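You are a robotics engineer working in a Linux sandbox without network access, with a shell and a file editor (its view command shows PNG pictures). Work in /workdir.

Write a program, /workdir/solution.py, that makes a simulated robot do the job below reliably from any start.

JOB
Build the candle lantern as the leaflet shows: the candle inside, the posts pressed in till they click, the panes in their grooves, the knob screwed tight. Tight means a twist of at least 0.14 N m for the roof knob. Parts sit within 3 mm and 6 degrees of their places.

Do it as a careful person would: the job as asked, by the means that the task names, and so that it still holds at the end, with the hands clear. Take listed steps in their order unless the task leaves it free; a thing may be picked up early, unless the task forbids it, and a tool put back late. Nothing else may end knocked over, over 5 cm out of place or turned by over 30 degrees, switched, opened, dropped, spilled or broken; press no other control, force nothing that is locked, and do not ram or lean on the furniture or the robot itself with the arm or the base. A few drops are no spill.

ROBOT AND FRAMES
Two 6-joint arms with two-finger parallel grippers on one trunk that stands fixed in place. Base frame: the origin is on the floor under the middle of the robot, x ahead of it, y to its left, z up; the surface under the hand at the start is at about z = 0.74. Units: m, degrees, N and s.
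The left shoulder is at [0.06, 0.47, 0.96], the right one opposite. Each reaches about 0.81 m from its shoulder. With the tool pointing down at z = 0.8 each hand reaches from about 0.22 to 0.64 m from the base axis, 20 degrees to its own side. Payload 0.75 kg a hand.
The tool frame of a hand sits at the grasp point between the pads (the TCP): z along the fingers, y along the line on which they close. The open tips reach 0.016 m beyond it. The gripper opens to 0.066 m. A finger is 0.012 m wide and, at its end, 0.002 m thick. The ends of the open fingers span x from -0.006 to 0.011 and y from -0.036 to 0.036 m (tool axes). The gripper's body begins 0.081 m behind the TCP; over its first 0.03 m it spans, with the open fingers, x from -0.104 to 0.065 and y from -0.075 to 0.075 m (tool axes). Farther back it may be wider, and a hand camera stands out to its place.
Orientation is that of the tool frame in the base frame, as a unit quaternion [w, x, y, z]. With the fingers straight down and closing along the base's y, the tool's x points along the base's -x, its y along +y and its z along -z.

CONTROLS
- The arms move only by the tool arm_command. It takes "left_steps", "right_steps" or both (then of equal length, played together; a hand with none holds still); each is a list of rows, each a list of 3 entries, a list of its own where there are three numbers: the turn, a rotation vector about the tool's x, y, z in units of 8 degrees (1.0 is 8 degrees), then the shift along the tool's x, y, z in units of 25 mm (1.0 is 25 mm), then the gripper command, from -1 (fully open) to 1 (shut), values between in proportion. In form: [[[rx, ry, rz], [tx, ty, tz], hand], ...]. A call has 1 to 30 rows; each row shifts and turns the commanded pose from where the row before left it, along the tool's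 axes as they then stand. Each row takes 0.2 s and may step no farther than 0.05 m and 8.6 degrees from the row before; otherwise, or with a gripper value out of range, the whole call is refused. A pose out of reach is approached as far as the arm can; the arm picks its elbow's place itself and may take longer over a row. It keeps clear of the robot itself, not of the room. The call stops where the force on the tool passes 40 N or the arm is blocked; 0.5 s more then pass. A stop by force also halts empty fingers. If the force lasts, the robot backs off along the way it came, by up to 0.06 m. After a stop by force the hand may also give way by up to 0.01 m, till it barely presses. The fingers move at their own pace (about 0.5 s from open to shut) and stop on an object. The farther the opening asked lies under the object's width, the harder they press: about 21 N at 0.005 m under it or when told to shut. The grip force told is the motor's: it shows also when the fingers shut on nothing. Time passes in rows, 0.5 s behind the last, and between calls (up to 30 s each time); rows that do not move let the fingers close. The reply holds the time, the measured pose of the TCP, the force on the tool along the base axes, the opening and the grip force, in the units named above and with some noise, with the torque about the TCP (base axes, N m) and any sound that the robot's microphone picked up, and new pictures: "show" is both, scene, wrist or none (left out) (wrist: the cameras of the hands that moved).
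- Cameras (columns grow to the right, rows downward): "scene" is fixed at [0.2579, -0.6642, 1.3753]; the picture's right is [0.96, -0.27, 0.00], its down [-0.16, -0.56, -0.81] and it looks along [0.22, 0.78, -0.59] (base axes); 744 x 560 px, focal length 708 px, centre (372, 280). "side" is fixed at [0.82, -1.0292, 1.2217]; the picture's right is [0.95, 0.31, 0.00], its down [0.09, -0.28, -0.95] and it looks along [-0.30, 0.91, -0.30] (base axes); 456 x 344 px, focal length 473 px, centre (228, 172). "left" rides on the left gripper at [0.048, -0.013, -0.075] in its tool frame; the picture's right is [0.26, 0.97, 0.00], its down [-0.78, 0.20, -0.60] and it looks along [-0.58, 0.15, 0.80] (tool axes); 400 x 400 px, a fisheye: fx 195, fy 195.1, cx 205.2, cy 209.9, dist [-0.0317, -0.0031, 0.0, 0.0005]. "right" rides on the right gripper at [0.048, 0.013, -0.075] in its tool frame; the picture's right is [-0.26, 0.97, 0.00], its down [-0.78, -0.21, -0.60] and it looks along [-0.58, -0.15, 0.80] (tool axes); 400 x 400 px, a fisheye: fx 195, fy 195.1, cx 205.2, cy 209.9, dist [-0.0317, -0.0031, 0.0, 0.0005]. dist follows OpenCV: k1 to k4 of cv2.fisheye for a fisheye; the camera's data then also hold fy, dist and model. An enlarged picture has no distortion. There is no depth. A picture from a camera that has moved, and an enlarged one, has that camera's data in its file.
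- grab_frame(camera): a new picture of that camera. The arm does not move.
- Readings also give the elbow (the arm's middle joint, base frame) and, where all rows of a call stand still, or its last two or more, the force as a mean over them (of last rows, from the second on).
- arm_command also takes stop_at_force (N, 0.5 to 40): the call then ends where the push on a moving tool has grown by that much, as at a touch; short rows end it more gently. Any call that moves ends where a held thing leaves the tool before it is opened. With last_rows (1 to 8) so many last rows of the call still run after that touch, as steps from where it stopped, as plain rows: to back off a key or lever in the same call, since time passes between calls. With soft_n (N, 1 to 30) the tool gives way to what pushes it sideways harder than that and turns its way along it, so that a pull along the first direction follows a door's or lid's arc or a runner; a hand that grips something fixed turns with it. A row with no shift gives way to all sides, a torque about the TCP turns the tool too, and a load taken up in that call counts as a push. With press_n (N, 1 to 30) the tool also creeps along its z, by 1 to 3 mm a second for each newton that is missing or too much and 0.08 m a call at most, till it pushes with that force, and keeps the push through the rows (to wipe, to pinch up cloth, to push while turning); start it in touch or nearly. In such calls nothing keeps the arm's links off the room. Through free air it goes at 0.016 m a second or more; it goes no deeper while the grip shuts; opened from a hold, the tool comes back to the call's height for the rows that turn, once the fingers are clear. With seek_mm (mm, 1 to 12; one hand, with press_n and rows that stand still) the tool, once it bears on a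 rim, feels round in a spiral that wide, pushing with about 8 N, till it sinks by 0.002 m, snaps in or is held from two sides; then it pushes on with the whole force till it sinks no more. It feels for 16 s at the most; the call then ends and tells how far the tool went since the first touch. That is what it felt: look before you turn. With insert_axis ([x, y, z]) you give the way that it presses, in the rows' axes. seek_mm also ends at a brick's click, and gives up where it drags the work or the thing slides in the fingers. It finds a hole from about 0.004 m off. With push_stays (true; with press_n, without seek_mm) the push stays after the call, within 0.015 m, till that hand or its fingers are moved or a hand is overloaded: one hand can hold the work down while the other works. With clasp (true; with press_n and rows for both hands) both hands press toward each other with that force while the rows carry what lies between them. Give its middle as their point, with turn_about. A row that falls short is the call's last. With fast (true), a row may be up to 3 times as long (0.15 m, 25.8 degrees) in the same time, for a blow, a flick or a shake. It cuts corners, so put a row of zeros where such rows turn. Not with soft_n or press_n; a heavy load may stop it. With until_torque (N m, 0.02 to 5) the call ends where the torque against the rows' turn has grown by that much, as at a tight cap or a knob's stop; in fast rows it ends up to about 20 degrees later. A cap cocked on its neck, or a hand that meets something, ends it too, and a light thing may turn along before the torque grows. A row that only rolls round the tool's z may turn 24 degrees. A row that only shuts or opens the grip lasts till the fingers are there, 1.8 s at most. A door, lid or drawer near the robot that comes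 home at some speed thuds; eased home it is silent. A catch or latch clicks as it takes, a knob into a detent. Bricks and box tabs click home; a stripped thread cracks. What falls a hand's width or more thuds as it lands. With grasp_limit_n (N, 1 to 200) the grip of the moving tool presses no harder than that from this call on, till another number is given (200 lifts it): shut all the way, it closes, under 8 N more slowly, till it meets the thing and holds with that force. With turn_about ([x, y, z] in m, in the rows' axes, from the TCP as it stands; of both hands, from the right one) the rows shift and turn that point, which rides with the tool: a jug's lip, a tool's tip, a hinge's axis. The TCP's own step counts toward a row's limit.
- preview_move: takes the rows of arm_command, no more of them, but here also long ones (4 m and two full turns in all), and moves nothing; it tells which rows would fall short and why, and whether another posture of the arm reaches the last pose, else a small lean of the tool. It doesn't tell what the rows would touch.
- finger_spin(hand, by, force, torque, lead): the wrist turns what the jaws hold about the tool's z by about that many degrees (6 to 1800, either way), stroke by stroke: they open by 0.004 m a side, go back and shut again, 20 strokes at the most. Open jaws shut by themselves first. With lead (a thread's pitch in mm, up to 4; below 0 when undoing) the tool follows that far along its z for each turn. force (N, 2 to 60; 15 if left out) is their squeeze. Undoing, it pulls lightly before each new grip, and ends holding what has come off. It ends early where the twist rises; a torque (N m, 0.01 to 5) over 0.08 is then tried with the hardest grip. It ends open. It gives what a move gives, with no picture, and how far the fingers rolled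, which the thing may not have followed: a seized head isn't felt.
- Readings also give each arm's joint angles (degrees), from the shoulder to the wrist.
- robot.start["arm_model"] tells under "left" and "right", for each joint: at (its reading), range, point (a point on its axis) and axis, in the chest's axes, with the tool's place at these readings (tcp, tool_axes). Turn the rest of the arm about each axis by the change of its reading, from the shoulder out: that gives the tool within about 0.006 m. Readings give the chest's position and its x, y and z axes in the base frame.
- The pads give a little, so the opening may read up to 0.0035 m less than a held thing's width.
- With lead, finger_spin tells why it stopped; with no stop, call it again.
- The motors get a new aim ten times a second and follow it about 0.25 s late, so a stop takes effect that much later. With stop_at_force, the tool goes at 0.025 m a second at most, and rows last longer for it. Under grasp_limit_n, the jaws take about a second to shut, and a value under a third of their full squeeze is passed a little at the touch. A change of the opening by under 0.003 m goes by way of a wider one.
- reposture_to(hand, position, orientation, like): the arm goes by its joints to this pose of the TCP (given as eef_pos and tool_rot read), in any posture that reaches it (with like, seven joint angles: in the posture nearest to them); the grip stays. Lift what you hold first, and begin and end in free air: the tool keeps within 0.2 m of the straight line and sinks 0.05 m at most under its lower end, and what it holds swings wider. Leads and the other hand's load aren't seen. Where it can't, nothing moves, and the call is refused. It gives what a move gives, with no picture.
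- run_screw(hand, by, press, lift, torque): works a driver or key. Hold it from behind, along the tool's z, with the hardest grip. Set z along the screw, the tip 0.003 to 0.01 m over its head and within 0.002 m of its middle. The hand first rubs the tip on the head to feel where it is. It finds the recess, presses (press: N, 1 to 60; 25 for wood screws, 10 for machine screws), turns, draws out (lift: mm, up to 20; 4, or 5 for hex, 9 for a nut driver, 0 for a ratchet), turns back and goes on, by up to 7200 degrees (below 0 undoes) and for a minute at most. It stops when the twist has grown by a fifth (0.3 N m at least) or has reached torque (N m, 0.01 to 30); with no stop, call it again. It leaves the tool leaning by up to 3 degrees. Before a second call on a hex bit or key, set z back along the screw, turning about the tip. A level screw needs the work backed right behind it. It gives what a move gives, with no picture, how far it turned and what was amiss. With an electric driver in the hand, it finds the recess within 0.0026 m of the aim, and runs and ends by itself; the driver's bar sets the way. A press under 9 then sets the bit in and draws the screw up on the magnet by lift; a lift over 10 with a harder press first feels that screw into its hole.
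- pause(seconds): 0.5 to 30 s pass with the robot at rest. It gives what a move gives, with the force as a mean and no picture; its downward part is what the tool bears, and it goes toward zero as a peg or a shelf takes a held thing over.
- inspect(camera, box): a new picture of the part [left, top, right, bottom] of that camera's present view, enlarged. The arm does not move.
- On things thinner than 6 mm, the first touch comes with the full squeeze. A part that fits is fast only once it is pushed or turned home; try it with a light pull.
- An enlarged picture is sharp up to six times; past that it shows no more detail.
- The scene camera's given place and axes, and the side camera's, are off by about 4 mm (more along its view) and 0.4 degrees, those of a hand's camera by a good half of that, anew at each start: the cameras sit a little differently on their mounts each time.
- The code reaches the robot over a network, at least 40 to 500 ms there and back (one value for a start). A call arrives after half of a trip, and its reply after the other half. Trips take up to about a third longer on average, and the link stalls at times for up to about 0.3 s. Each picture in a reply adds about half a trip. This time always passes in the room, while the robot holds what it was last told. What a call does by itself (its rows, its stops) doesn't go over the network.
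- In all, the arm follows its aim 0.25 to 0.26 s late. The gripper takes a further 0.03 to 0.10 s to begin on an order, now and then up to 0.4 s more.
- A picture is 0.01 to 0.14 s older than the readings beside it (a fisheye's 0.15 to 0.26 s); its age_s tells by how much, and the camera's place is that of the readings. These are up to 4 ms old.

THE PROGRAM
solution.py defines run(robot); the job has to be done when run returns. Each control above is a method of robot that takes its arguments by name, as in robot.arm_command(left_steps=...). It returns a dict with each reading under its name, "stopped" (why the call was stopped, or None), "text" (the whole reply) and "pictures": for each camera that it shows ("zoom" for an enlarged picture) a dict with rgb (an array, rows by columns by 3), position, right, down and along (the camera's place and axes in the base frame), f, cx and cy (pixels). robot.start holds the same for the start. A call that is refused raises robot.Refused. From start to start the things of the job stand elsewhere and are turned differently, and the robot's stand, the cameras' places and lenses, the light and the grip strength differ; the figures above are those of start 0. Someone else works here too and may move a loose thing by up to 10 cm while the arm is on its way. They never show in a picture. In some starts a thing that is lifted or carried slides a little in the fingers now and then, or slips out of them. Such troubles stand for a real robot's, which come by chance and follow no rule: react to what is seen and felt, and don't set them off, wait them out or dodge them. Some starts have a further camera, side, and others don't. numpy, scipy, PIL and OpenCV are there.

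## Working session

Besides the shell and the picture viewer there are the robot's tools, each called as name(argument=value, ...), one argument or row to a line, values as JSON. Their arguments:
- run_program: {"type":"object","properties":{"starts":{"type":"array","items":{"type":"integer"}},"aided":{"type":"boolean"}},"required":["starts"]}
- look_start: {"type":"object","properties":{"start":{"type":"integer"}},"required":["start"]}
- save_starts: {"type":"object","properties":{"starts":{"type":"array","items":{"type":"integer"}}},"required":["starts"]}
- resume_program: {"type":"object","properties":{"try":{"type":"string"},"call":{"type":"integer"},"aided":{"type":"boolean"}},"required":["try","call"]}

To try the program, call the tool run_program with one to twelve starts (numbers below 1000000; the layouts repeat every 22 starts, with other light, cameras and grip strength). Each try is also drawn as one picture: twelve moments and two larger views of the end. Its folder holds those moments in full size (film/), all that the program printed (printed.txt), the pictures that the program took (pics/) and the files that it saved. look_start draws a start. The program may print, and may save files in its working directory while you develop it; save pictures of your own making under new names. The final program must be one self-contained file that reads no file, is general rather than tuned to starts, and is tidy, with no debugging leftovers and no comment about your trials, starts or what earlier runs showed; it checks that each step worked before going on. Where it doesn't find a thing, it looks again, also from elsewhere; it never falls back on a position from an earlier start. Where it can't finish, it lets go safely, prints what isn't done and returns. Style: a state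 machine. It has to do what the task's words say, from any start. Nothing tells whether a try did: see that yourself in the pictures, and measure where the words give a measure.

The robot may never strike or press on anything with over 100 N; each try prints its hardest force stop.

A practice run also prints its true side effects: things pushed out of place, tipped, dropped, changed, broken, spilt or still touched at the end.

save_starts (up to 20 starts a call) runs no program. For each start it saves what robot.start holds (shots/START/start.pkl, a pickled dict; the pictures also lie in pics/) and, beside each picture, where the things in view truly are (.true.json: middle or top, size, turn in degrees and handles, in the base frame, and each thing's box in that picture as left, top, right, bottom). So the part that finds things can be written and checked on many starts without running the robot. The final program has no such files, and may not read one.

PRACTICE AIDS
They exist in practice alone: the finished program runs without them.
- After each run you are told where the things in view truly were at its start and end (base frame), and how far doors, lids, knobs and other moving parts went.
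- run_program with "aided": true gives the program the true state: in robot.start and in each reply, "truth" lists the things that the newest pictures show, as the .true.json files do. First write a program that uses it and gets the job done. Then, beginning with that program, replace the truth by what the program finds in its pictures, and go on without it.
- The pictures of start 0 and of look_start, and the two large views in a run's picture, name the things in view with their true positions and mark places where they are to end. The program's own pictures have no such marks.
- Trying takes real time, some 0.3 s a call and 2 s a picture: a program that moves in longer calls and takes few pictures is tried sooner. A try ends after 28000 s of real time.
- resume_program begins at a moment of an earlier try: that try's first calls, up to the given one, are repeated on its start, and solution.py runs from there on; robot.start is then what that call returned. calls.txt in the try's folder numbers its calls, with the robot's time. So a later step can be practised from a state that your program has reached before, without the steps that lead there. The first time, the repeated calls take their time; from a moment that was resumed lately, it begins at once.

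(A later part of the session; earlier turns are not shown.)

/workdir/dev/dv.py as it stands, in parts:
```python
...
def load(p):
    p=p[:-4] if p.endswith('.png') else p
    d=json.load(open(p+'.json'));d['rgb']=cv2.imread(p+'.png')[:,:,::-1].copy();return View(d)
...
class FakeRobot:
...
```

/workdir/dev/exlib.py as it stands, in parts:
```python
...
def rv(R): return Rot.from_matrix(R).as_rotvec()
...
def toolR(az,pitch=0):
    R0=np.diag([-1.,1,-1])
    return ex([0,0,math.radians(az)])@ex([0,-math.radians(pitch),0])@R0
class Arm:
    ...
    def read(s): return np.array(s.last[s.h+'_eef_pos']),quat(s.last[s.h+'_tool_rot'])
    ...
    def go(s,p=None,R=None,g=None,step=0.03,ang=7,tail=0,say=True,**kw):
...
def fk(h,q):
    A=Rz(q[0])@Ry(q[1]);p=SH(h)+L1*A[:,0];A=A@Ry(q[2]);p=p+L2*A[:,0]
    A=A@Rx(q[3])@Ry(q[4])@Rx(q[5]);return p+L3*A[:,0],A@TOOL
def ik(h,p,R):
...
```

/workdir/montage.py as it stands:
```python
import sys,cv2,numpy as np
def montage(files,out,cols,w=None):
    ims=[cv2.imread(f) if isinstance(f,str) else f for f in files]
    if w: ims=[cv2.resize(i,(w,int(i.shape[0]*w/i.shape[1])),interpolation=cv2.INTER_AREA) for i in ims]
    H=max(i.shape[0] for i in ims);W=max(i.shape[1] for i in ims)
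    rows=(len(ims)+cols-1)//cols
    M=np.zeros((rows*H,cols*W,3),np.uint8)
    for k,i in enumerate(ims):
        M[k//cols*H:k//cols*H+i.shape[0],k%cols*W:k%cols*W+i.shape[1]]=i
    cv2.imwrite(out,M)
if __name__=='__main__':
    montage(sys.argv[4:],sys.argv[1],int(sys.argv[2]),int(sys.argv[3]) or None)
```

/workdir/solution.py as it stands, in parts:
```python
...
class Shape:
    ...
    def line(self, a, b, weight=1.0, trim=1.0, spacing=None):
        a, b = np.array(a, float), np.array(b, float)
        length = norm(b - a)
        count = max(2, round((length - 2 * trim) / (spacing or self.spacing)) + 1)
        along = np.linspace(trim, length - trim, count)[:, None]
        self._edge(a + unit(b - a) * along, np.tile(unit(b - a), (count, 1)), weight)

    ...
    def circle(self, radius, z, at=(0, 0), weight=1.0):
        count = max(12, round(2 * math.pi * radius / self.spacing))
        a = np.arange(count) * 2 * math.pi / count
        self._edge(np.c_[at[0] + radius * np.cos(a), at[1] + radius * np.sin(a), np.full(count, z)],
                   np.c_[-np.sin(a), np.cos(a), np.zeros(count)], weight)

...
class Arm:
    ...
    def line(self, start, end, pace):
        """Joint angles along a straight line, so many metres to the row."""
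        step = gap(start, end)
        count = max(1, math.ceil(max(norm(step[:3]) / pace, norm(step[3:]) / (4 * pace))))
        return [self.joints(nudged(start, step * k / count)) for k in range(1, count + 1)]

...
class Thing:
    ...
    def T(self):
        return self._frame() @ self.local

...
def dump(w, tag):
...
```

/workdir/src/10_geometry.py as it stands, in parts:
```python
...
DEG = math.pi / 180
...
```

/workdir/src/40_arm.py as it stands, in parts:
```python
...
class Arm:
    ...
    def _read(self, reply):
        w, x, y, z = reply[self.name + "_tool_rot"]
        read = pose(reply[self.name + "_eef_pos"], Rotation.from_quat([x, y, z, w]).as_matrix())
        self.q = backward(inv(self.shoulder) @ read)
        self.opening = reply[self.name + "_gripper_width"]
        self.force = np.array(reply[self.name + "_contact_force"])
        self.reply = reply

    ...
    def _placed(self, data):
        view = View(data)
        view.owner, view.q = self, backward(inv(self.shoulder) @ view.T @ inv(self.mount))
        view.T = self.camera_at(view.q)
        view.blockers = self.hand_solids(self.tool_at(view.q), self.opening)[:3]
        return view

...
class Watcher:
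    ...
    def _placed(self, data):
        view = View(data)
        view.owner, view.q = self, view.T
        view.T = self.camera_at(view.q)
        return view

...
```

```bash
cd /workdir && head -24 runs/012_start2/printed.txt; python3 montage.py tmp/a.png 4 490 runs/012_start2/v*.jpg
```

```text
plan socket 0.91 right [297.2 -71.6 763.4] yaw 62.0 lean [4.7 8.8] -> [387.4 26.6 783.4] yaw 49.9 lean [6.4 7.6]
take socket right miss [ 0.6 -0.3 -1.2]
  opening 0.0444 27.9
  hold 0.97 125 [ 0.24  1.18 -0.22] [ 0.26 -1.37 -0.12] doubt [0.2  0.23 0.54] [0.82 0.76 1.48]
  base 0.99 172 [-0.56 -0.66  0.  ] [ 0.    0.   -0.06]
  hold 0.93 126 [ 0.47  0.18 -0.29] [ 0.06  0.27 -0.02]
  settle [0.05 0.14 1.67] part off [ 0.11 -0.18 10.34] [-0.2   0.    0.03]
  base 0.99 164 [0.17 0.06 0.  ] [0.   0.   0.02]
  hold 0.95 126 [-0.01 -0.13 -0.16] [ 0.01  0.11 -0.  ]
  zoom hold 0.92 127 [-0.29 -0.02  0.15] [-0.18  0.62  0.03]
  settle [-0.55 -0.17 -2.03] part off [-0.    0.67 11.03] [ 0.2   0.06 -0.19]
  lower to -2.0: [-1.1   1.82  7.13] [0.52 0.43 0.15] F [-5.2 -8.2  1.4] open 0.0444
   TRUE lantern base [0.39, 0.026, 0.752] 10.0 tilt 0 [0.74, 0.764]
   TRUE candle socket [0.39, 0.026, 0.768] 102.0 tilt 0 [0.76, 0.776]
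== state 80 socket t=174.4 cpu=1
plan candle 0.85 right [294.1 -246.8 784.1] yaw 117.1 lean [-4.5  8.9] -> [388.1 27.2 806.1] yaw 49.9 lean [6.4 7.6]
take candle right miss [0.4 0.1 1.1]
  opening 0.0377 28.1
  hold 0.96 124 [ 0.54  0.87 -1.71] [ 0.47 -0.37 -0.07] doubt [0.25 0.18 0.45] [0.42 0.32 1.48]
  base 0.98 226 [ 0.08 -0.13  0.  ] [0.   0.   0.04]
  hold 0.98 124 [0.45 0.63 0.27] [-0.1   0.19  0.06]
  settle [0.4  0.77 3.57] part off [-0.01  1.11 18.44] [ 0.32 -0.04  0.04]
  base 0.99 217 [ 0.04 -0.09  0.  ] [ 0.    0.   -0.04]
  hold 0.88 123 [ 1.21  0.64 -0.96] [-1.05  1.32  0.23]
```

View /workdir/tmp/a.png

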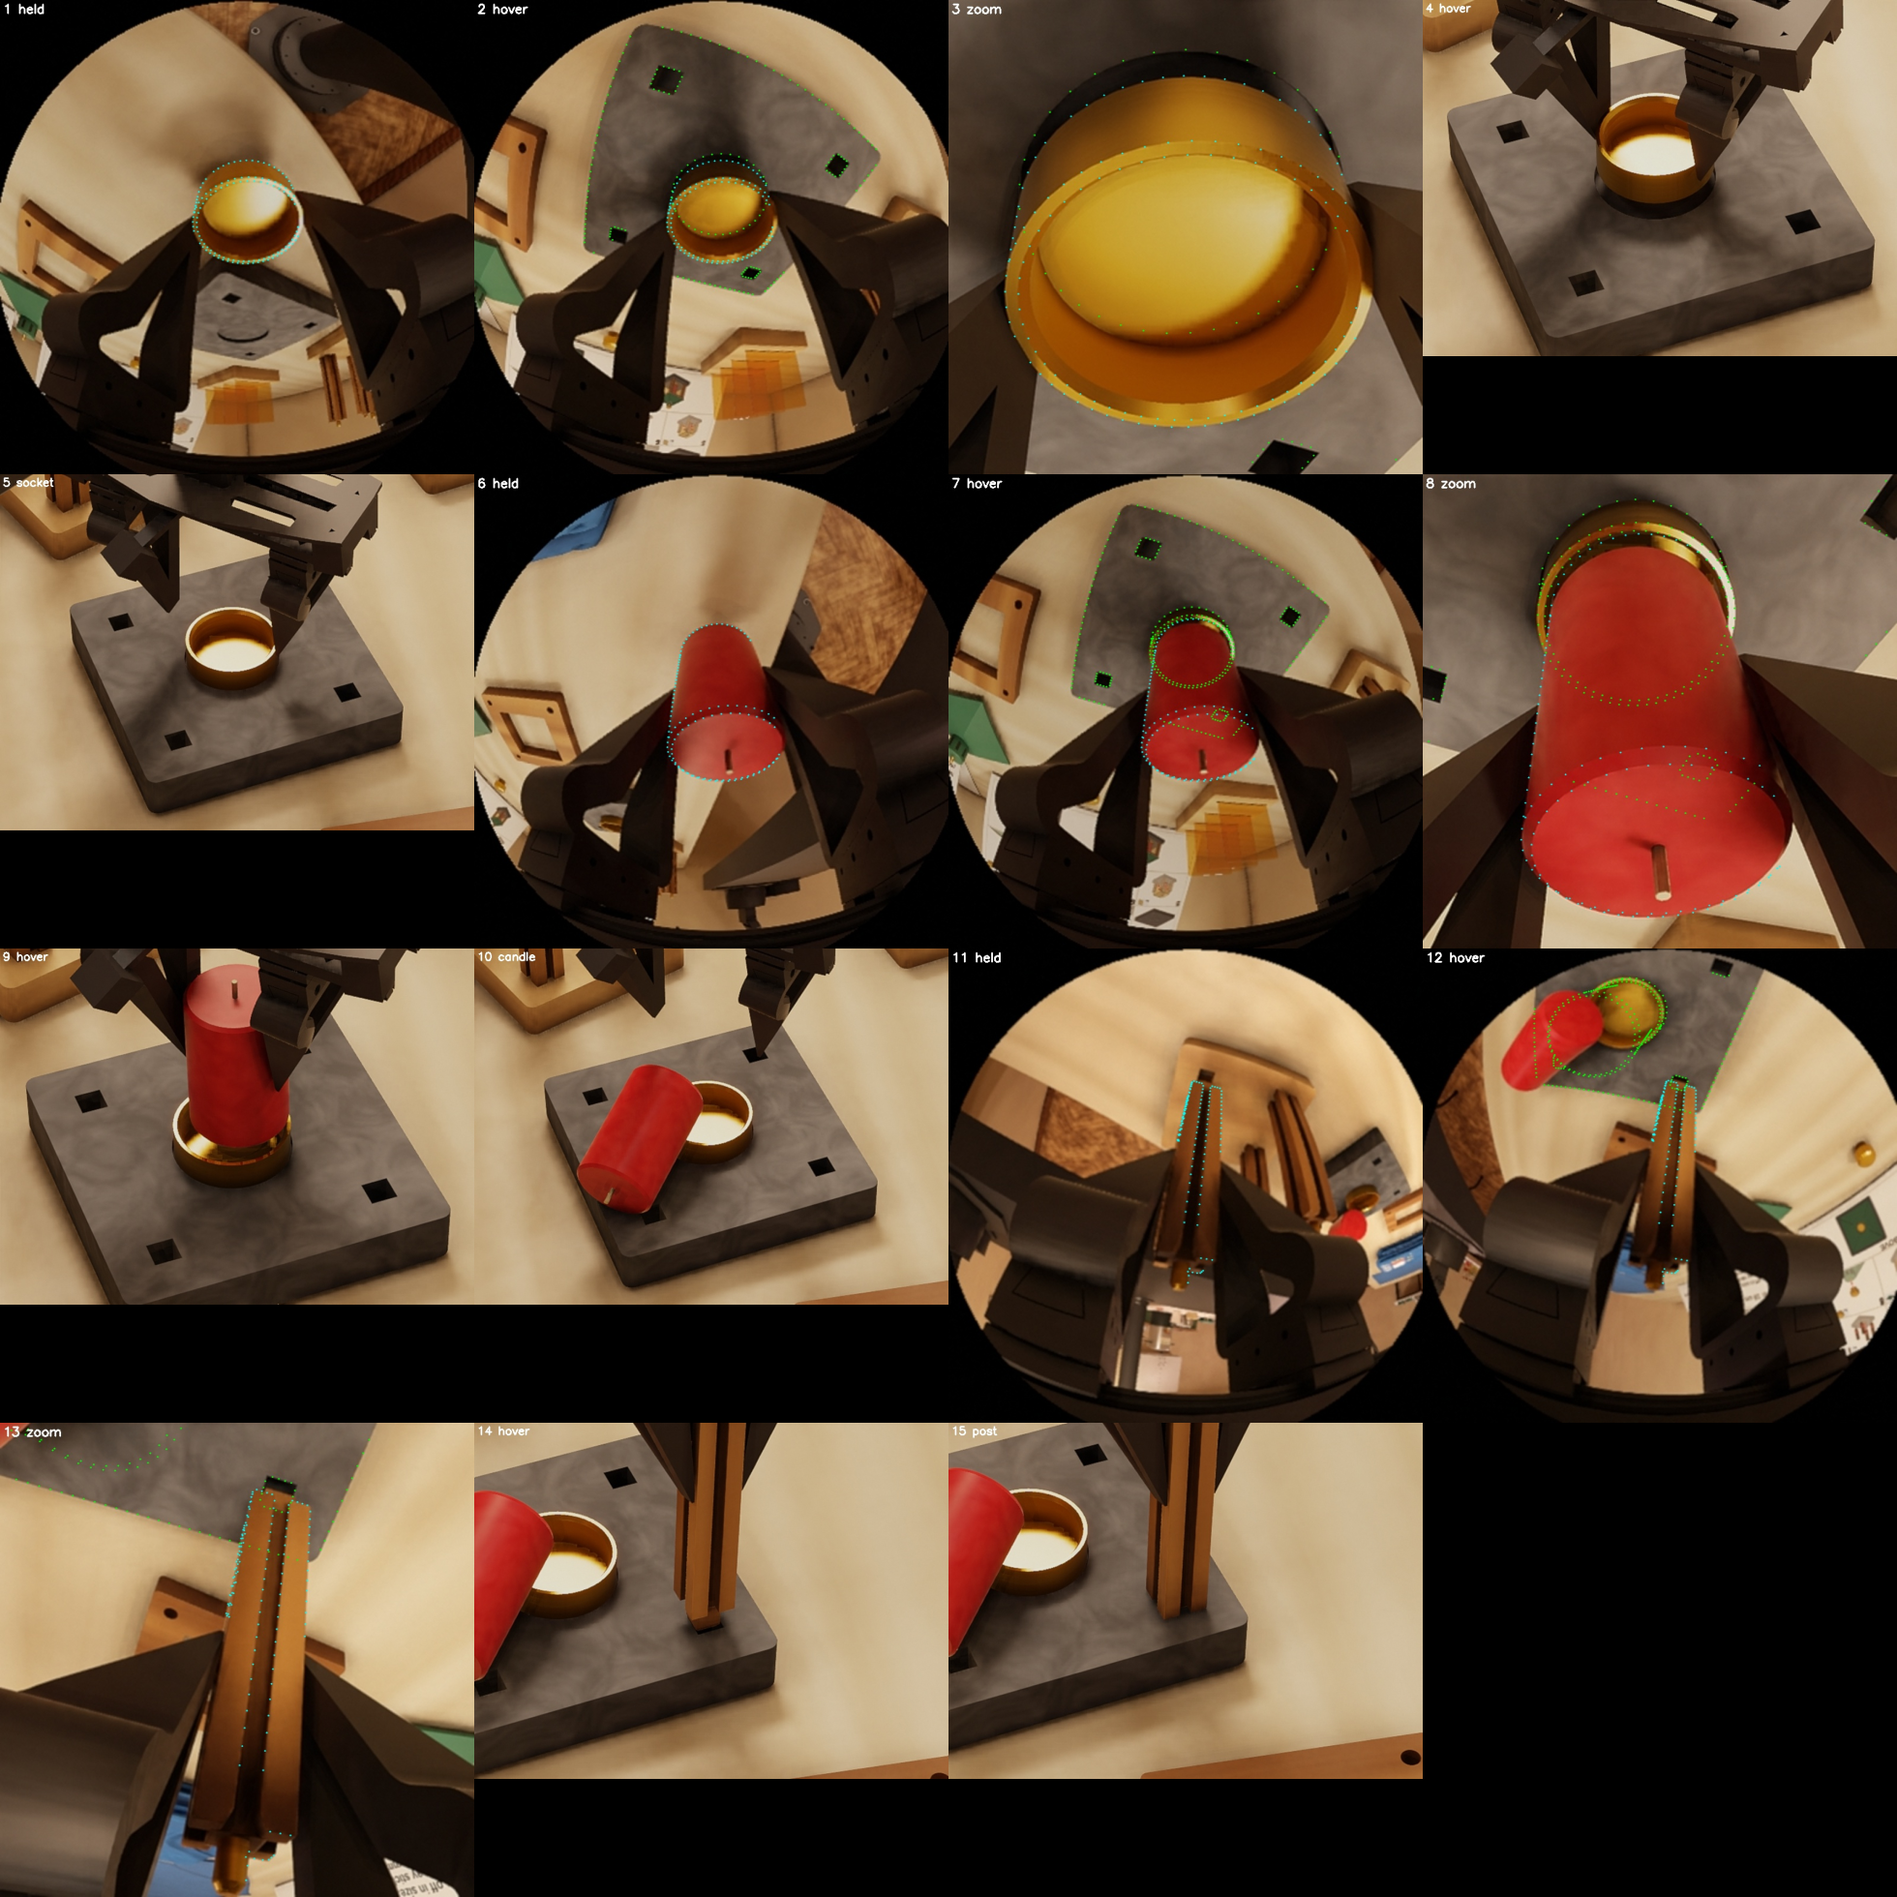

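```bash
cd /workdir && cat > dev/e7.py <<'EOF'
def run(robot):
    L=Arm(robot,'left');Rr=Arm(robot,'right');log=[]
    def play(As,qss,tag):
        steps={}
        for A,qs in zip(As,qss):
            rows=[]
            for q in qs:
                p,R=fk(A.h,q);rows.append([list(np.degrees(rv(A.R.T@R))/8),list(A.R.T@(p-A.p)/0.025),-1]);A.p,A.R=p,R
            steps[A.h+'_steps']=rows
        r=robot.arm_command(**steps)
        for A,qs in zip(As,qss):
            A.last=r;pm,Rm=A.read();log.append((tag,A.h,qs[-1].copy(),ik(A.h,pm,Rm),r[A.h+'_contact_force'],r[A.h+'_torque'],r['t']))
    P={'left':(np.array([0.55,0.30,0.96]),toolR(-15,20)),'right':(np.array([0.55,-0.30,0.96]),toolR(15,20))}
    As=(L,Rr)
    for A in As[::-1]: A.go(*P[A.h],say=False)
    Q=[ik(A.h,*P[A.h]) for A in As];S=np.radians([1,1,-1,1,-1,1.])
    x=0
    for step,n in ((0.12,22),(-0.12,40),(0.12,40)):
        for k in range(n):
            x+=step;play(As,[[q+S*x] for q in Q],'step')
    for rate,n in ((0.1,30),(0.2,15),(0.4,8),(0.8,4),(1.6,2)):
        for sg in (-1,1,-1,1):
            xs=x+sg*rate*np.arange(1,n+1);x=xs[-1];play(As,[[q+S*a for a in xs] for q in Q],'ramp%.1f'%rate)
            play(As,[[q+S*x]*3 for q in Q],'wait')
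    pickle.dump(log,open('log.pkl','wb'))
EOF
cat dev/exlib.py dev/e7.py > solution.py
cat > dev/plot.py <<'EOF'
import numpy as np,cv2
def plot(series,title='',w=640,h=300,ylim=None):
    im=np.full((h,w,3),255,np.uint8);ys=np.concatenate([np.ravel(s) for s in series]);lo,hi=ylim or (ys.min(),ys.max());n=max(len(s) for s in series)
    Y=lambda v:int(h-15-(v-lo)/(hi-lo+1e-9)*(h-30))
    st=10**np.floor(np.log10((hi-lo)/2.5+1e-9));st*=5 if (hi-lo)/st>12 else 1
    for t in np.arange(np.ceil(lo/st)*st,hi,st): cv2.line(im,(30,Y(t)),(w,Y(t)),(150,150,150) if abs(t)<1e-9 else (225,225,225));cv2.putText(im,'%g'%round(t,4),(0,Y(t)+4),0,.35,(0,0,0))
    for s,c in zip(series,[(0,0,220),(220,0,0),(0,160,0),(0,0,0),(200,0,200),(0,160,200)]):
        p=np.array([(30+int(k/(n-1)*(w-40)),Y(v)) for k,v in enumerate(s)]);cv2.polylines(im,[p],False,c,1,cv2.LINE_AA);[cv2.circle(im,tuple(map(int,q)),2,c,-1) for q in p]
    cv2.putText(im,title,(40,14),0,.5,(0,0,0));return im
EOF
```

```text
(no output)
```

run_program(
  starts=[2],
)

```text
start 2: the program ran to its end; ended at 182 s after 144 calls; force stops 0; side effects: none; picture: runs/013_start2/film.png
truly, at the start (base frame, m): lantern base middle [0.442, 0.034, 0.752], turned 68.0 degrees; candle socket middle [0.299, -0.071, 0.748], turned 113.0 degrees; red pillar candle middle [0.295, -0.246, 0.771], turned -87.0 degrees; amber glass pane middle [0.532, 0.209, 0.796], turned -76.0 degrees; amber glass pane middle [0.574, 0.219, 0.796], turned -76.0 degrees; amber glass pane middle [0.613, 0.228, 0.796], turned -76.0 degrees; amber glass pane middle [0.649, 0.237, 0.796], turned -76.0 degrees; top frame middle [0.464, -0.138, 0.746], turned -1.0 degrees; lantern roof middle [0.615, -0.168, 0.772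], turned -163.0 degrees; lantern post middle [0.3, 0.224, 0.809], turned -65.0 degrees; lantern post middle [0.325, 0.17, 0.809], turned -65.0 degrees; lantern post middle [0.355, 0.249, 0.809], turned -65.0 degrees; lantern post middle [0.38, 0.195, 0.809], turned -65.0 degrees; roof knob middle [0.645, 0.033, 0.751], turned -47.0 degrees; post rack middle [0.34, 0.209, 0.75], turned -65.0 degrees; pane rack middle [0.592, 0.223, 0.752], turned -76.0 degrees
truly, at the end (base frame, m): lantern base middle [0.442, 0.034, 0.752], turned 68.0 degrees; candle socket middle [0.299, -0.071, 0.748], turned 113.0 degrees; red pillar candle middle [0.295, -0.246, 0.771], turned -87.0 degrees; amber glass pane middle [0.532, 0.209, 0.796], turned -76.0 degrees; amber glass pane middle [0.574, 0.219, 0.796], turned -76.0 degrees; amber glass pane middle [0.613, 0.228, 0.796], turned -76.0 degrees; amber glass pane middle [0.649, 0.237, 0.796], turned -76.0 degrees; top frame middle [0.464, -0.138, 0.746], turned -1.0 degrees; lantern roof middle [0.615, -0.168, 0.772], turned -163.0 degrees; lantern post middle [0.3, 0.224, 0.809], turned -65.0 degrees; lantern post middle [0.325, 0.17, 0.809], turned -65.0 degrees; lantern post middle [0.355, 0.249, 0.809], turned -65.0 degrees; lantern post middle [0.38, 0.195, 0.809], turned -65.0 degrees; roof knob middle [0.645, 0.033, 0.751], turned -47.0 degrees; pane rack middle [0.592, 0.223, 0.752], turned -76.0 degrees; folded blue t-shirt middle [0.462, -0.395, 0.771], turned -89.0 degrees
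```

```bash
cd /workdir && cat > dev/a7.py <<'EOF'
exec(open('dev/exlib.py').read());exec(open('dev/plot.py').read())
import sys;sys.path.insert(0,'.');from montage import montage
log=pickle.load(open(sys.argv[1]+'/log.pkl','rb'));ims=[]
for j in range(6):
    ims.append(plot([np.degrees([l[3][j]-l[2][j] for l in log if l[1]==h]) for h in('left','right')],'J%d read-cmd'%j,960,330))
montage(ims,'tmp/a.png',2)
EOF
python3 dev/a7.py runs/013_start2
```

```text
(no output)
```

View /workdir/tmp/a.png

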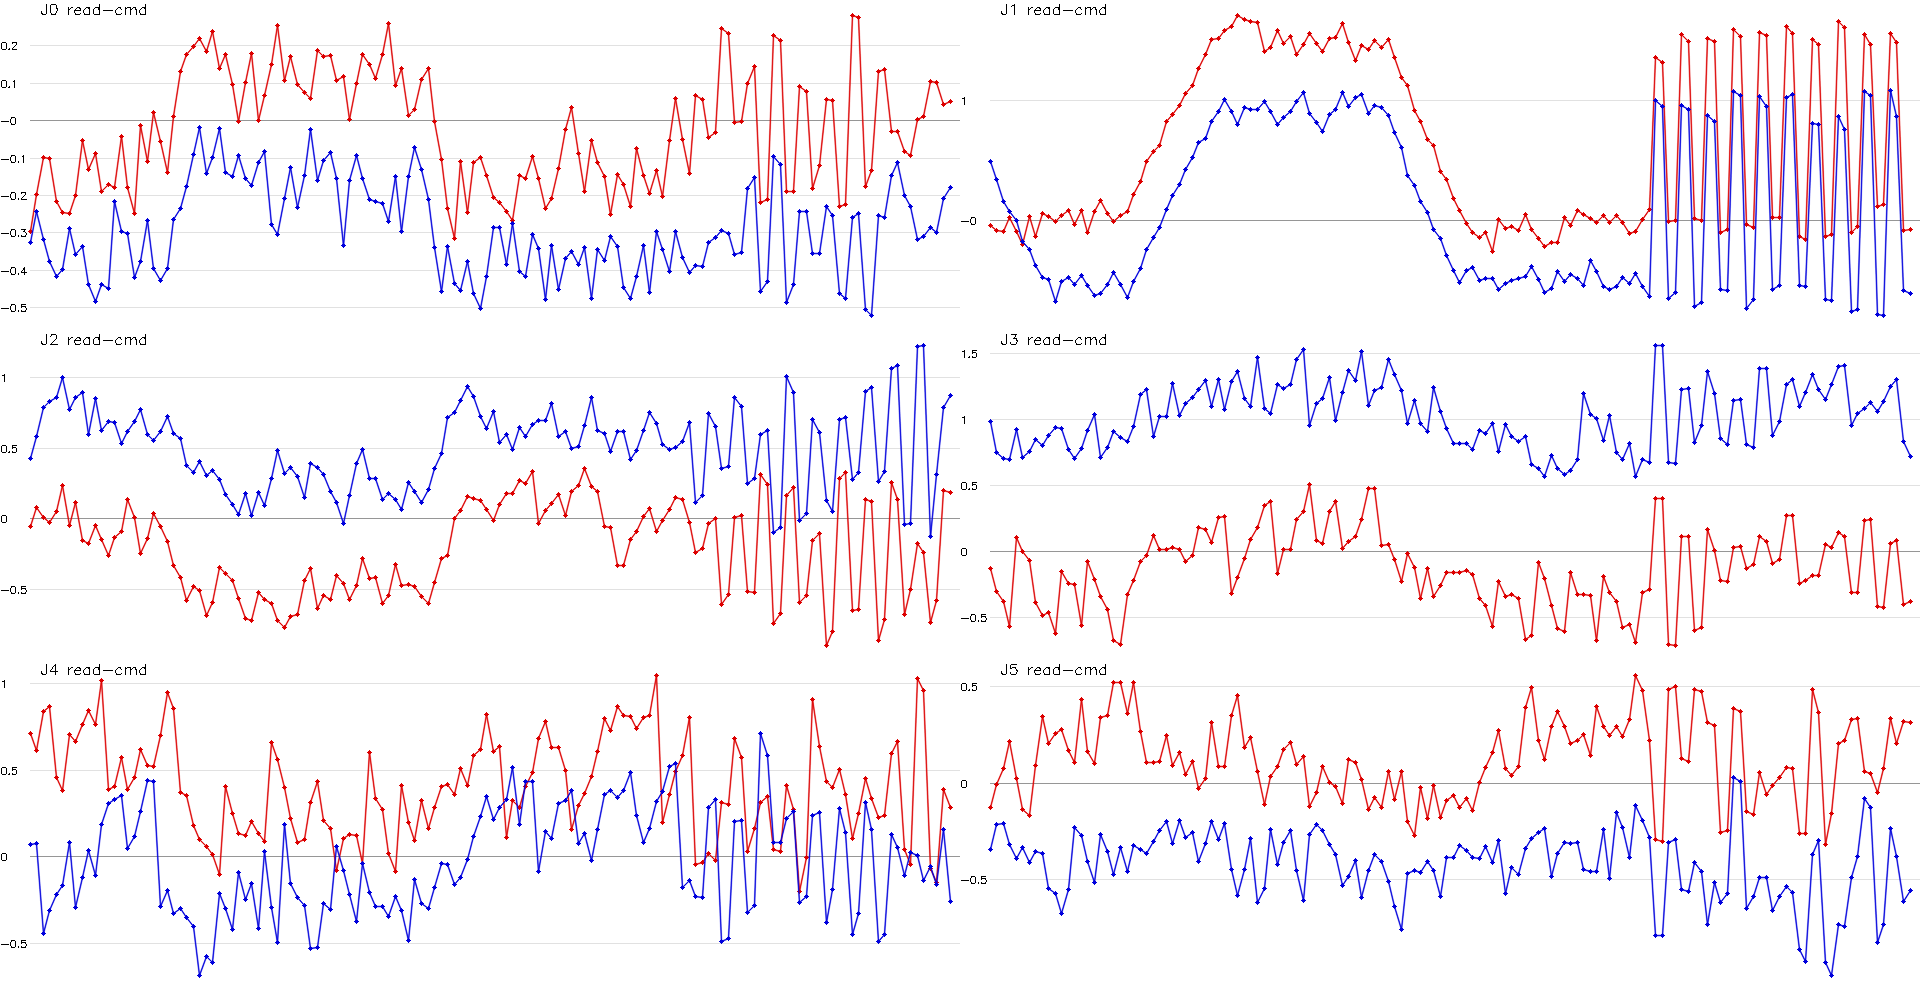

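```bash
cd /workdir && cat > dev/a8.py <<'EOF'
exec(open('dev/exlib.py').read());exec(open('dev/plot.py').read())
import sys;sys.path.insert(0,'.');from montage import montage
np.set_printoptions(precision=2)
log=pickle.load(open(sys.argv[1]+'/log.pkl','rb'));ims=[]
for h in('left','right'):
    r=[l for l in log if l[1]==h]
    for seg in (r[38:62],r[78:102]):
        e=np.degrees([l[3]-l[2] for l in seg]);print(h,'sd',e.std(0));print(np.corrcoef(e.T))
        p=np.array([fk(h,l[3])[0]-fk(h,l[2])[0] for l in seg])*1000;w=np.degrees([rv(fk(h,l[3])[1]@fk(h,l[2])[1].T) for l in seg]);print('pos sd',p.std(0),'rot sd',w.std(0))
    for j in (0,2,3,4): ims.append(plot([np.degrees([l[k][j]-r[40][3][j] for l in r[40:102]]) for k in (3,2)],h+' J%d read / cmd'%j,900,330))
montage(ims[:4],'tmp/a.png',2)
EOF
python3 dev/a8.py runs/013_start2
```

```text
left sd [0.06 0.1  0.12 0.19 0.18 0.14]
[[ 1.    0.35 -0.31 -0.78  0.25  0.67]
 [ 0.35  1.   -0.87 -0.42  0.54  0.41]
 [-0.31 -0.87  1.    0.51 -0.41 -0.39]
 [-0.78 -0.42  0.51  1.   -0.23 -0.63]
 [ 0.25  0.54 -0.41 -0.23  1.    0.17]
 [ 0.67  0.41 -0.39 -0.63  0.17  1.  ]]
pos sd [0.56 0.46 0.61] rot sd [0.16 0.2  0.09]
left sd [0.08 0.08 0.16 0.18 0.22 0.13]
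[[ 1.   -0.18  0.33 -0.57 -0.45  0.83]
 [-0.18  1.   -0.8   0.02  0.6   0.03]
 [ 0.33 -0.8   1.   -0.   -0.63  0.08]
 [-0.57  0.02 -0.    1.    0.26 -0.59]
 [-0.45  0.6  -0.63  0.26  1.   -0.26]
 [ 0.83  0.03  0.08 -0.59 -0.26  1.  ]]
pos sd [0.62 0.63 0.6 ] rot sd [0.17 0.18 0.06]
right sd [0.08 0.08 0.13 0.16 0.17 0.13]
[[ 1.   -0.28  0.28 -0.59 -0.11  0.76]
 [-0.28  1.   -0.85  0.29  0.29 -0.49]
 [ 0.28 -0.85  1.   -0.39 -0.24  0.43]
 [-0.59  0.29 -0.39  1.    0.13 -0.64]
 [-0.11  0.29 -0.24  0.13  1.   -0.01]
 [ 0.76 -0.49  0.43 -0.64 -0.01  1.  ]]
pos sd [0.7 0.6 0.5] rot sd [0.15 0.17 0.07]
right sd [0.06 0.07 0.11 0.17 0.2  0.12]
[[ 1.    0.05 -0.14 -0.64  0.09  0.82]
 [ 0.05  1.   -0.66  0.06  0.63 -0.08]
 [-0.14 -0.66  1.    0.08 -0.56 -0.28]
 [-0.64  0.06  0.08  1.    0.12 -0.68]
 [ 0.09  0.63 -0.56  0.12  1.   -0.  ]
 [ 0.82 -0.08 -0.28 -0.68 -0.    1.  ]]
pos sd [0.58 0.4  0.63] rot sd [0.13 0.2  0.06]
```

View /workdir/tmp/a.png

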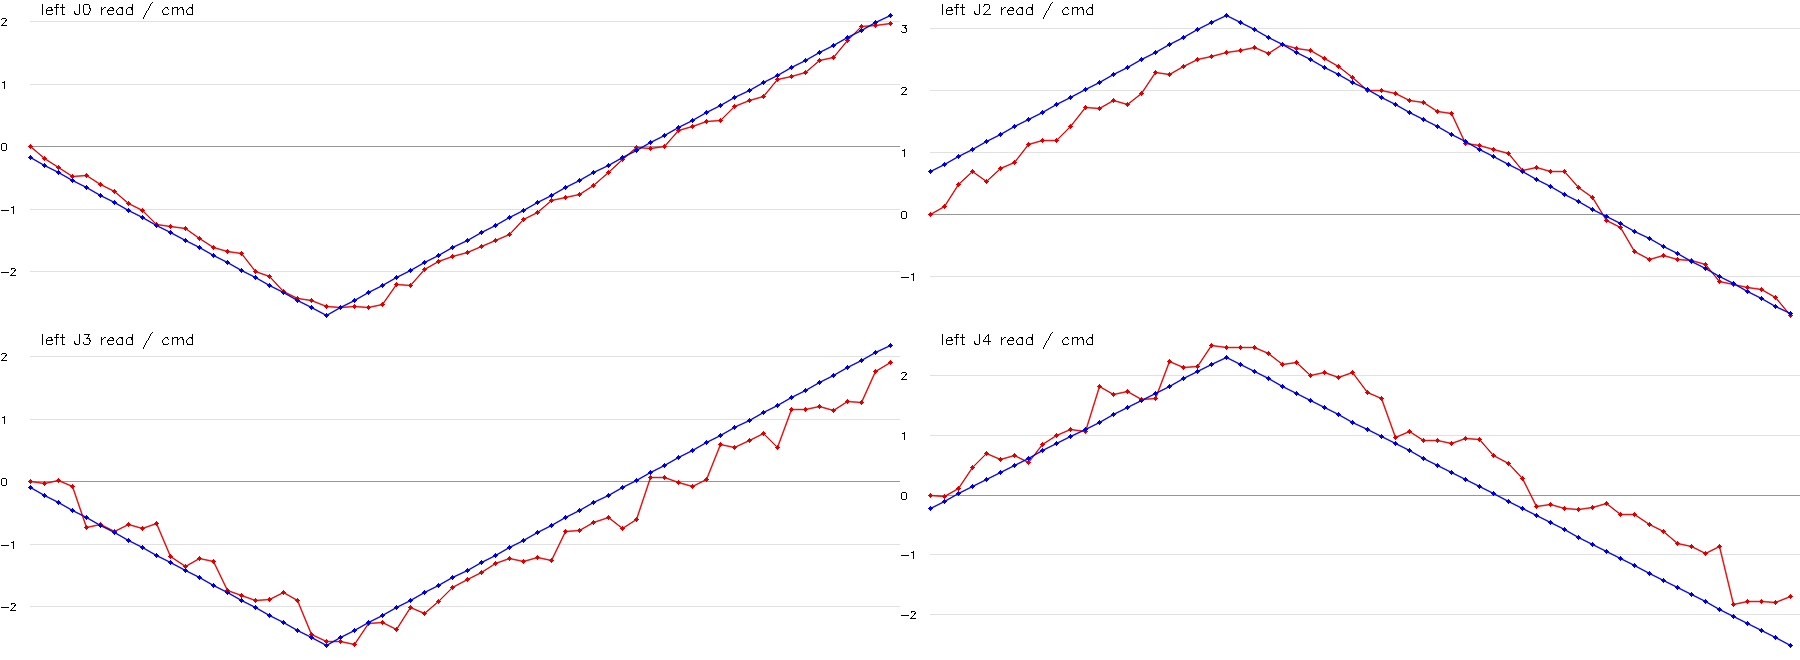

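```bash
cd /workdir && cat > dev/t.py <<'EOF'
exec(open('/workdir/dev/dv.py').read())
np.set_printoptions(precision=3)
for st in (0,11):
  log=pickle.load(open(f'runs/006_start{st}/log.pkl','rb'));rob=FakeRobot(st)
  for h in ('left','right'):
    a=Arm(rob,h);A=[];B=[];C=[]
    for hh,r,_,_ in log:
        if hh!=h: continue
        a._read(r);v=a._placed(r['pictures'][h]);A.append(a.q/DEG);B.append(v.q/DEG);C.append(np.array(r[h+'_joint angles'])[[0,1,3,4,5,6]])
    A,B,C=map(np.array,(A,B,C));sg=np.sign([np.polyfit(C[:,j],A[:,j],1)[0] for j in range(6)])
    print(st,h,sg,'\n pose-cam',(A-B).mean(0),(A-B).std(0),'\n pose-joint',(A-sg*C).mean(0),(A-sg*C).std(0),'\n cam-joint',(B-sg*C).mean(0),(B-sg*C).std(0))
EOF
python3 dev/t.py
```

```text
0 left [-1.  1.  1. -1.  1. -1.] 
 pose-cam [-0.07  -0.072  0.056  0.077 -0.009 -0.052] [0.026 0.055 0.101 0.077 0.072 0.085] 
 pose-joint [ -0.003 -78.786 -11.186   0.014  -0.027  -0.04 ] [0.04  0.045 0.068 0.063 0.08  0.077] 
 cam-joint [  0.067 -78.714 -11.241  -0.064  -0.019   0.012] [0.051 0.057 0.08  0.052 0.048 0.066]
0 right [1. 1. 1. 1. 1. 1.] 
 pose-cam [-0.092  0.108 -0.148  0.142  0.083 -0.107] [0.041 0.048 0.095 0.134 0.11  0.154] 
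 pose-joint [  0.003 -78.783 -11.197   0.001  -0.059   0.07 ] [0.031 0.04  0.06  0.079 0.075 0.107] 
 cam-joint [  0.095 -78.89  -11.048  -0.142  -0.142   0.177] [0.032 0.056 0.086 0.124 0.09  0.134]
11 left [-1.  1.  1. -1.  1. -1.] 
 pose-cam [ 0.044 -0.118  0.177 -0.049 -0.11  -0.006] [0.075 0.081 0.153 0.073 0.124 0.119] 
 pose-joint [ -0.005 -78.817 -11.149   0.035  -0.078  -0.07 ] [0.029 0.052 0.104 0.065 0.094 0.055] 
 cam-joint [ -0.049 -78.699 -11.326   0.084   0.032  -0.064] [0.078 0.074 0.121 0.041 0.087 0.098]
11 right [1. 1. 1. 1. 1. 1.] 
 pose-cam [-0.024  0.196 -0.355  0.001  0.215 -0.04 ] [0.079 0.084 0.155 0.141 0.111 0.202] 
 pose-joint [ -0.01  -78.794 -11.195   0.012  -0.061   0.022] [0.034 0.045 0.073 0.096 0.087 0.096] 
 cam-joint [  0.014 -78.991 -10.84    0.011  -0.276   0.062] [0.085 0.094 0.183 0.167 0.099 0.223]
```

```bash
cd /workdir && cat > dev/a9.py <<'EOF'
exec(open('dev/exlib.py').read());exec(open('dev/plot.py').read())
import sys;sys.path.insert(0,'.');from montage import montage
np.set_printoptions(precision=2)
log=pickle.load(open(sys.argv[1]+'/log.pkl','rb'));TT={}
for h in('left','right'):
    r=[l for l in log if l[1]==h];T=[]
    for l in r:
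        p,R=fk(h,l[3]);J=np.array([np.r_[(fk(h,l[3]+d)[0]-p),rv(fk(h,l[3]+d)[1]@R.T)]/1e-6 for d in np.eye(6)*1e-6]);T.append(J@np.r_[l[4],l[5]])
    TT[h]=np.array(T)
montage([plot([TT[h][:,j] for h in TT],'torque J%d'%j,960,300) for j in range(6)],'tmp/a.png',2)
EOF
python3 dev/a9.py runs/013_start2
```

```text
(no output)
```

View /workdir/tmp/a.png

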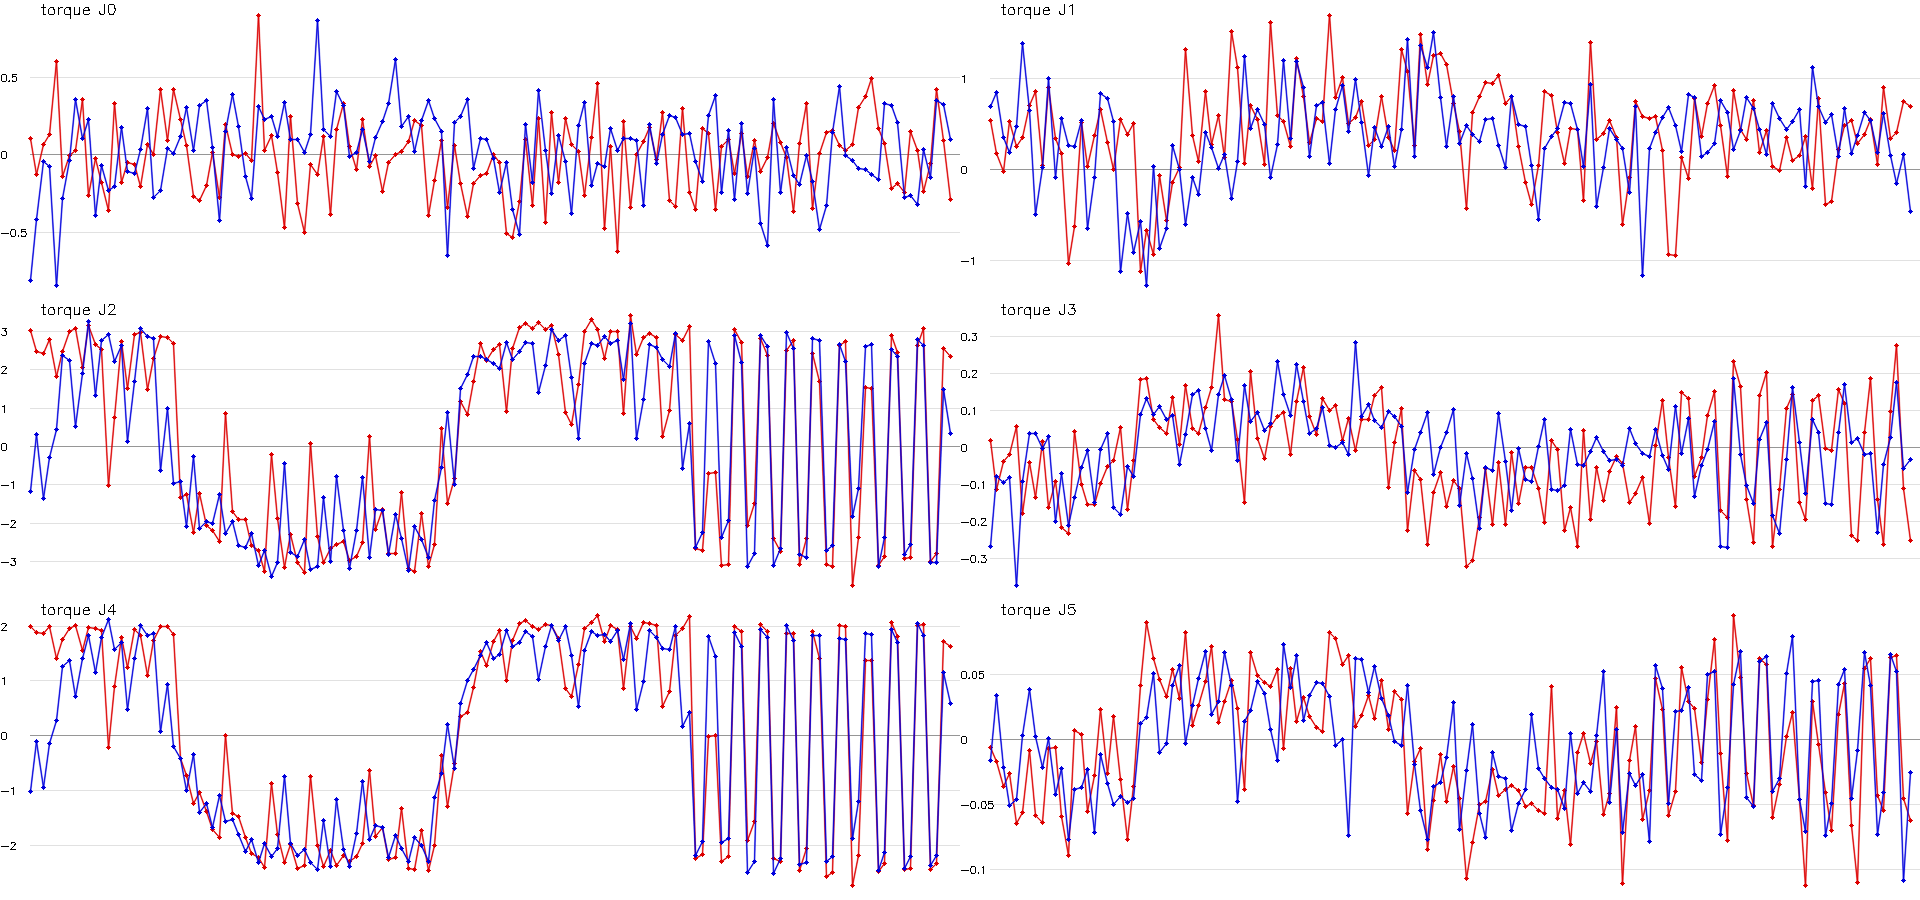

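```bash
cd /workdir && python3 - <<'EOF'
s=open('dev/e7.py').read();s=s[:s.index('    x=0')]
s+='''    for k in range(8):
        play(As,[[q+S*3] for q in Q],'A');play(As,[[q] for q in Q],'B')
    for k in range(6): play(As,[[q] for q in Q],'zero')
    for k in range(8): play(As,[[q+S*0.002*(k+1)] for q in Q],'eps')
    for k in range(30): play(As,[[q+np.radians([0.03*(k+1),0,0,0,0,0])] for q in Q],'j0')
    Q=[q+np.radians([0.9,0,0,0,0,0]) for q in Q]
    for k in range(24): play(As,[[q+np.radians([0,0.15*(k+1),0,0,0,0])] for q in Q],'j1')
    Q=[q+np.radians([0,3.6,0,0,0,0]) for q in Q]
    for k in range(24): play(As,[[q+np.radians([0,0,0,0,0.08*(k+1),0])] for q in Q],'j4')
    pickle.dump(log,open('log.pkl','wb'))
'''
open('dev/e8.py','w').write(s)
EOF
cat dev/exlib.py dev/e8.py > solution.py
cat > dev/a10.py <<'EOF'
exec(open('dev/exlib.py').read());exec(open('dev/plot.py').read())
import sys;sys.path.insert(0,'.');from montage import montage
np.set_printoptions(precision=2)
log=pickle.load(open(sys.argv[1]+'/log.pkl','rb'));ims=[]
for h in('left','right'):
    for t in 'AB':
        r=[l for l in log if l[1]==h and l[0]==t][1:];print(h,t,np.degrees([l[3]-l[2] for l in r]).mean(0),np.degrees([l[3]-l[2] for l in r]).std(0),np.std([fk(h,l[3])[0] for l in r],0)*1000)
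r=[l for l in log if l[1]=='left'][15:]
for j in range(5): ims.append(plot([np.degrees([l[k][j]-r[0][3][j] for l in r]) for k in (3,2)],'J%d read / cmd'%j,960,330))
ims.append(plot(list(np.array([fk('left',l[3])[0]-fk('left',l[2])[0] for l in r]).T*1000),'pos err',960,330))
montage(ims,'tmp/a.png',2)
EOF
```

```text
(no output)
```

run_program(
  starts=[2],
)

```text
start 2: the program ran to its end; ended at 99 s after 110 calls; force stops 0; side effects: none; picture: runs/014_start2/film.png
truly, at the start (base frame, m): lantern base middle [0.442, 0.034, 0.752], turned 68.0 degrees; candle socket middle [0.299, -0.071, 0.748], turned 113.0 degrees; red pillar candle middle [0.295, -0.246, 0.771], turned -87.0 degrees; amber glass pane middle [0.532, 0.209, 0.796], turned -76.0 degrees; amber glass pane middle [0.574, 0.219, 0.796], turned -76.0 degrees; amber glass pane middle [0.613, 0.228, 0.796], turned -76.0 degrees; amber glass pane middle [0.649, 0.237, 0.796], turned -76.0 degrees; top frame middle [0.464, -0.138, 0.746], turned -1.0 degrees; lantern roof middle [0.615, -0.168, 0.772], turned -163.0 degrees; lantern post middle [0.3, 0.224, 0.809], turned -65.0 degrees; lantern post middle [0.325, 0.17, 0.809], turned -65.0 degrees; lantern post middle [0.355, 0.249, 0.809], turned -65.0 degrees; lantern post middle [0.38, 0.195, 0.809], turned -65.0 degrees; roof knob middle [0.645, 0.033, 0.751], turned -47.0 degrees; post rack middle [0.34, 0.209, 0.75], turned -65.0 degrees; pane rack middle [0.592, 0.223, 0.752], turned -76.0 degrees
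truly, at the end (base frame, m): lantern base middle [0.442, 0.034, 0.752], turned 68.0 degrees; candle socket middle [0.299, -0.071, 0.748], turned 113.0 degrees; red pillar candle middle [0.295, -0.246, 0.771], turned -87.0 degrees; amber glass pane middle [0.532, 0.209, 0.796], turned -76.0 degrees; amber glass pane middle [0.574, 0.219, 0.796], turned -76.0 degrees; amber glass pane middle [0.613, 0.228, 0.796], turned -76.0 degrees; amber glass pane middle [0.649, 0.237, 0.796], turned -76.0 degrees; top frame middle [0.464, -0.138, 0.746], turned -1.0 degrees; lantern roof middle [0.615, -0.168, 0.772], turned -163.0 degrees; lantern post middle [0.3, 0.224, 0.809], turned -65.0 degrees; lantern post middle [0.325, 0.17, 0.809], turned -65.0 degrees; lantern post middle [0.355, 0.249, 0.809], turned -65.0 degrees; lantern post middle [0.38, 0.195, 0.809], turned -65.0 degrees; roof knob middle [0.645, 0.033, 0.751], turned -47.0 degrees; pane rack middle [0.592, 0.223, 0.752], turned -76.0 degrees; folded blue t-shirt middle [0.462, -0.395, 0.771], turned -89.0 degrees
```

```bash
cd /workdir && python3 dev/a10.py runs/014_start2
```

```text
left A [ 0.09 -0.08  0.14 -0.4   0.79  0.1 ] [0.07 0.09 0.15 0.11 0.2  0.11] [0.27 0.57 0.58]
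left B [-0.13  1.5  -0.51  0.13 -0.17  0.17] [0.07 0.1  0.23 0.08 0.21 0.14] [0.58 0.52 0.44]
right A [-0.1  -0.79  1.06  0.82  0.26 -0.76] [0.08 0.12 0.26 0.13 0.22 0.14] [0.45 0.65 0.42]
right B [-0.4   0.88  0.21  1.33 -0.54 -0.37] [0.12 0.11 0.16 0.15 0.13 0.19] [0.48 0.69 0.53]
```

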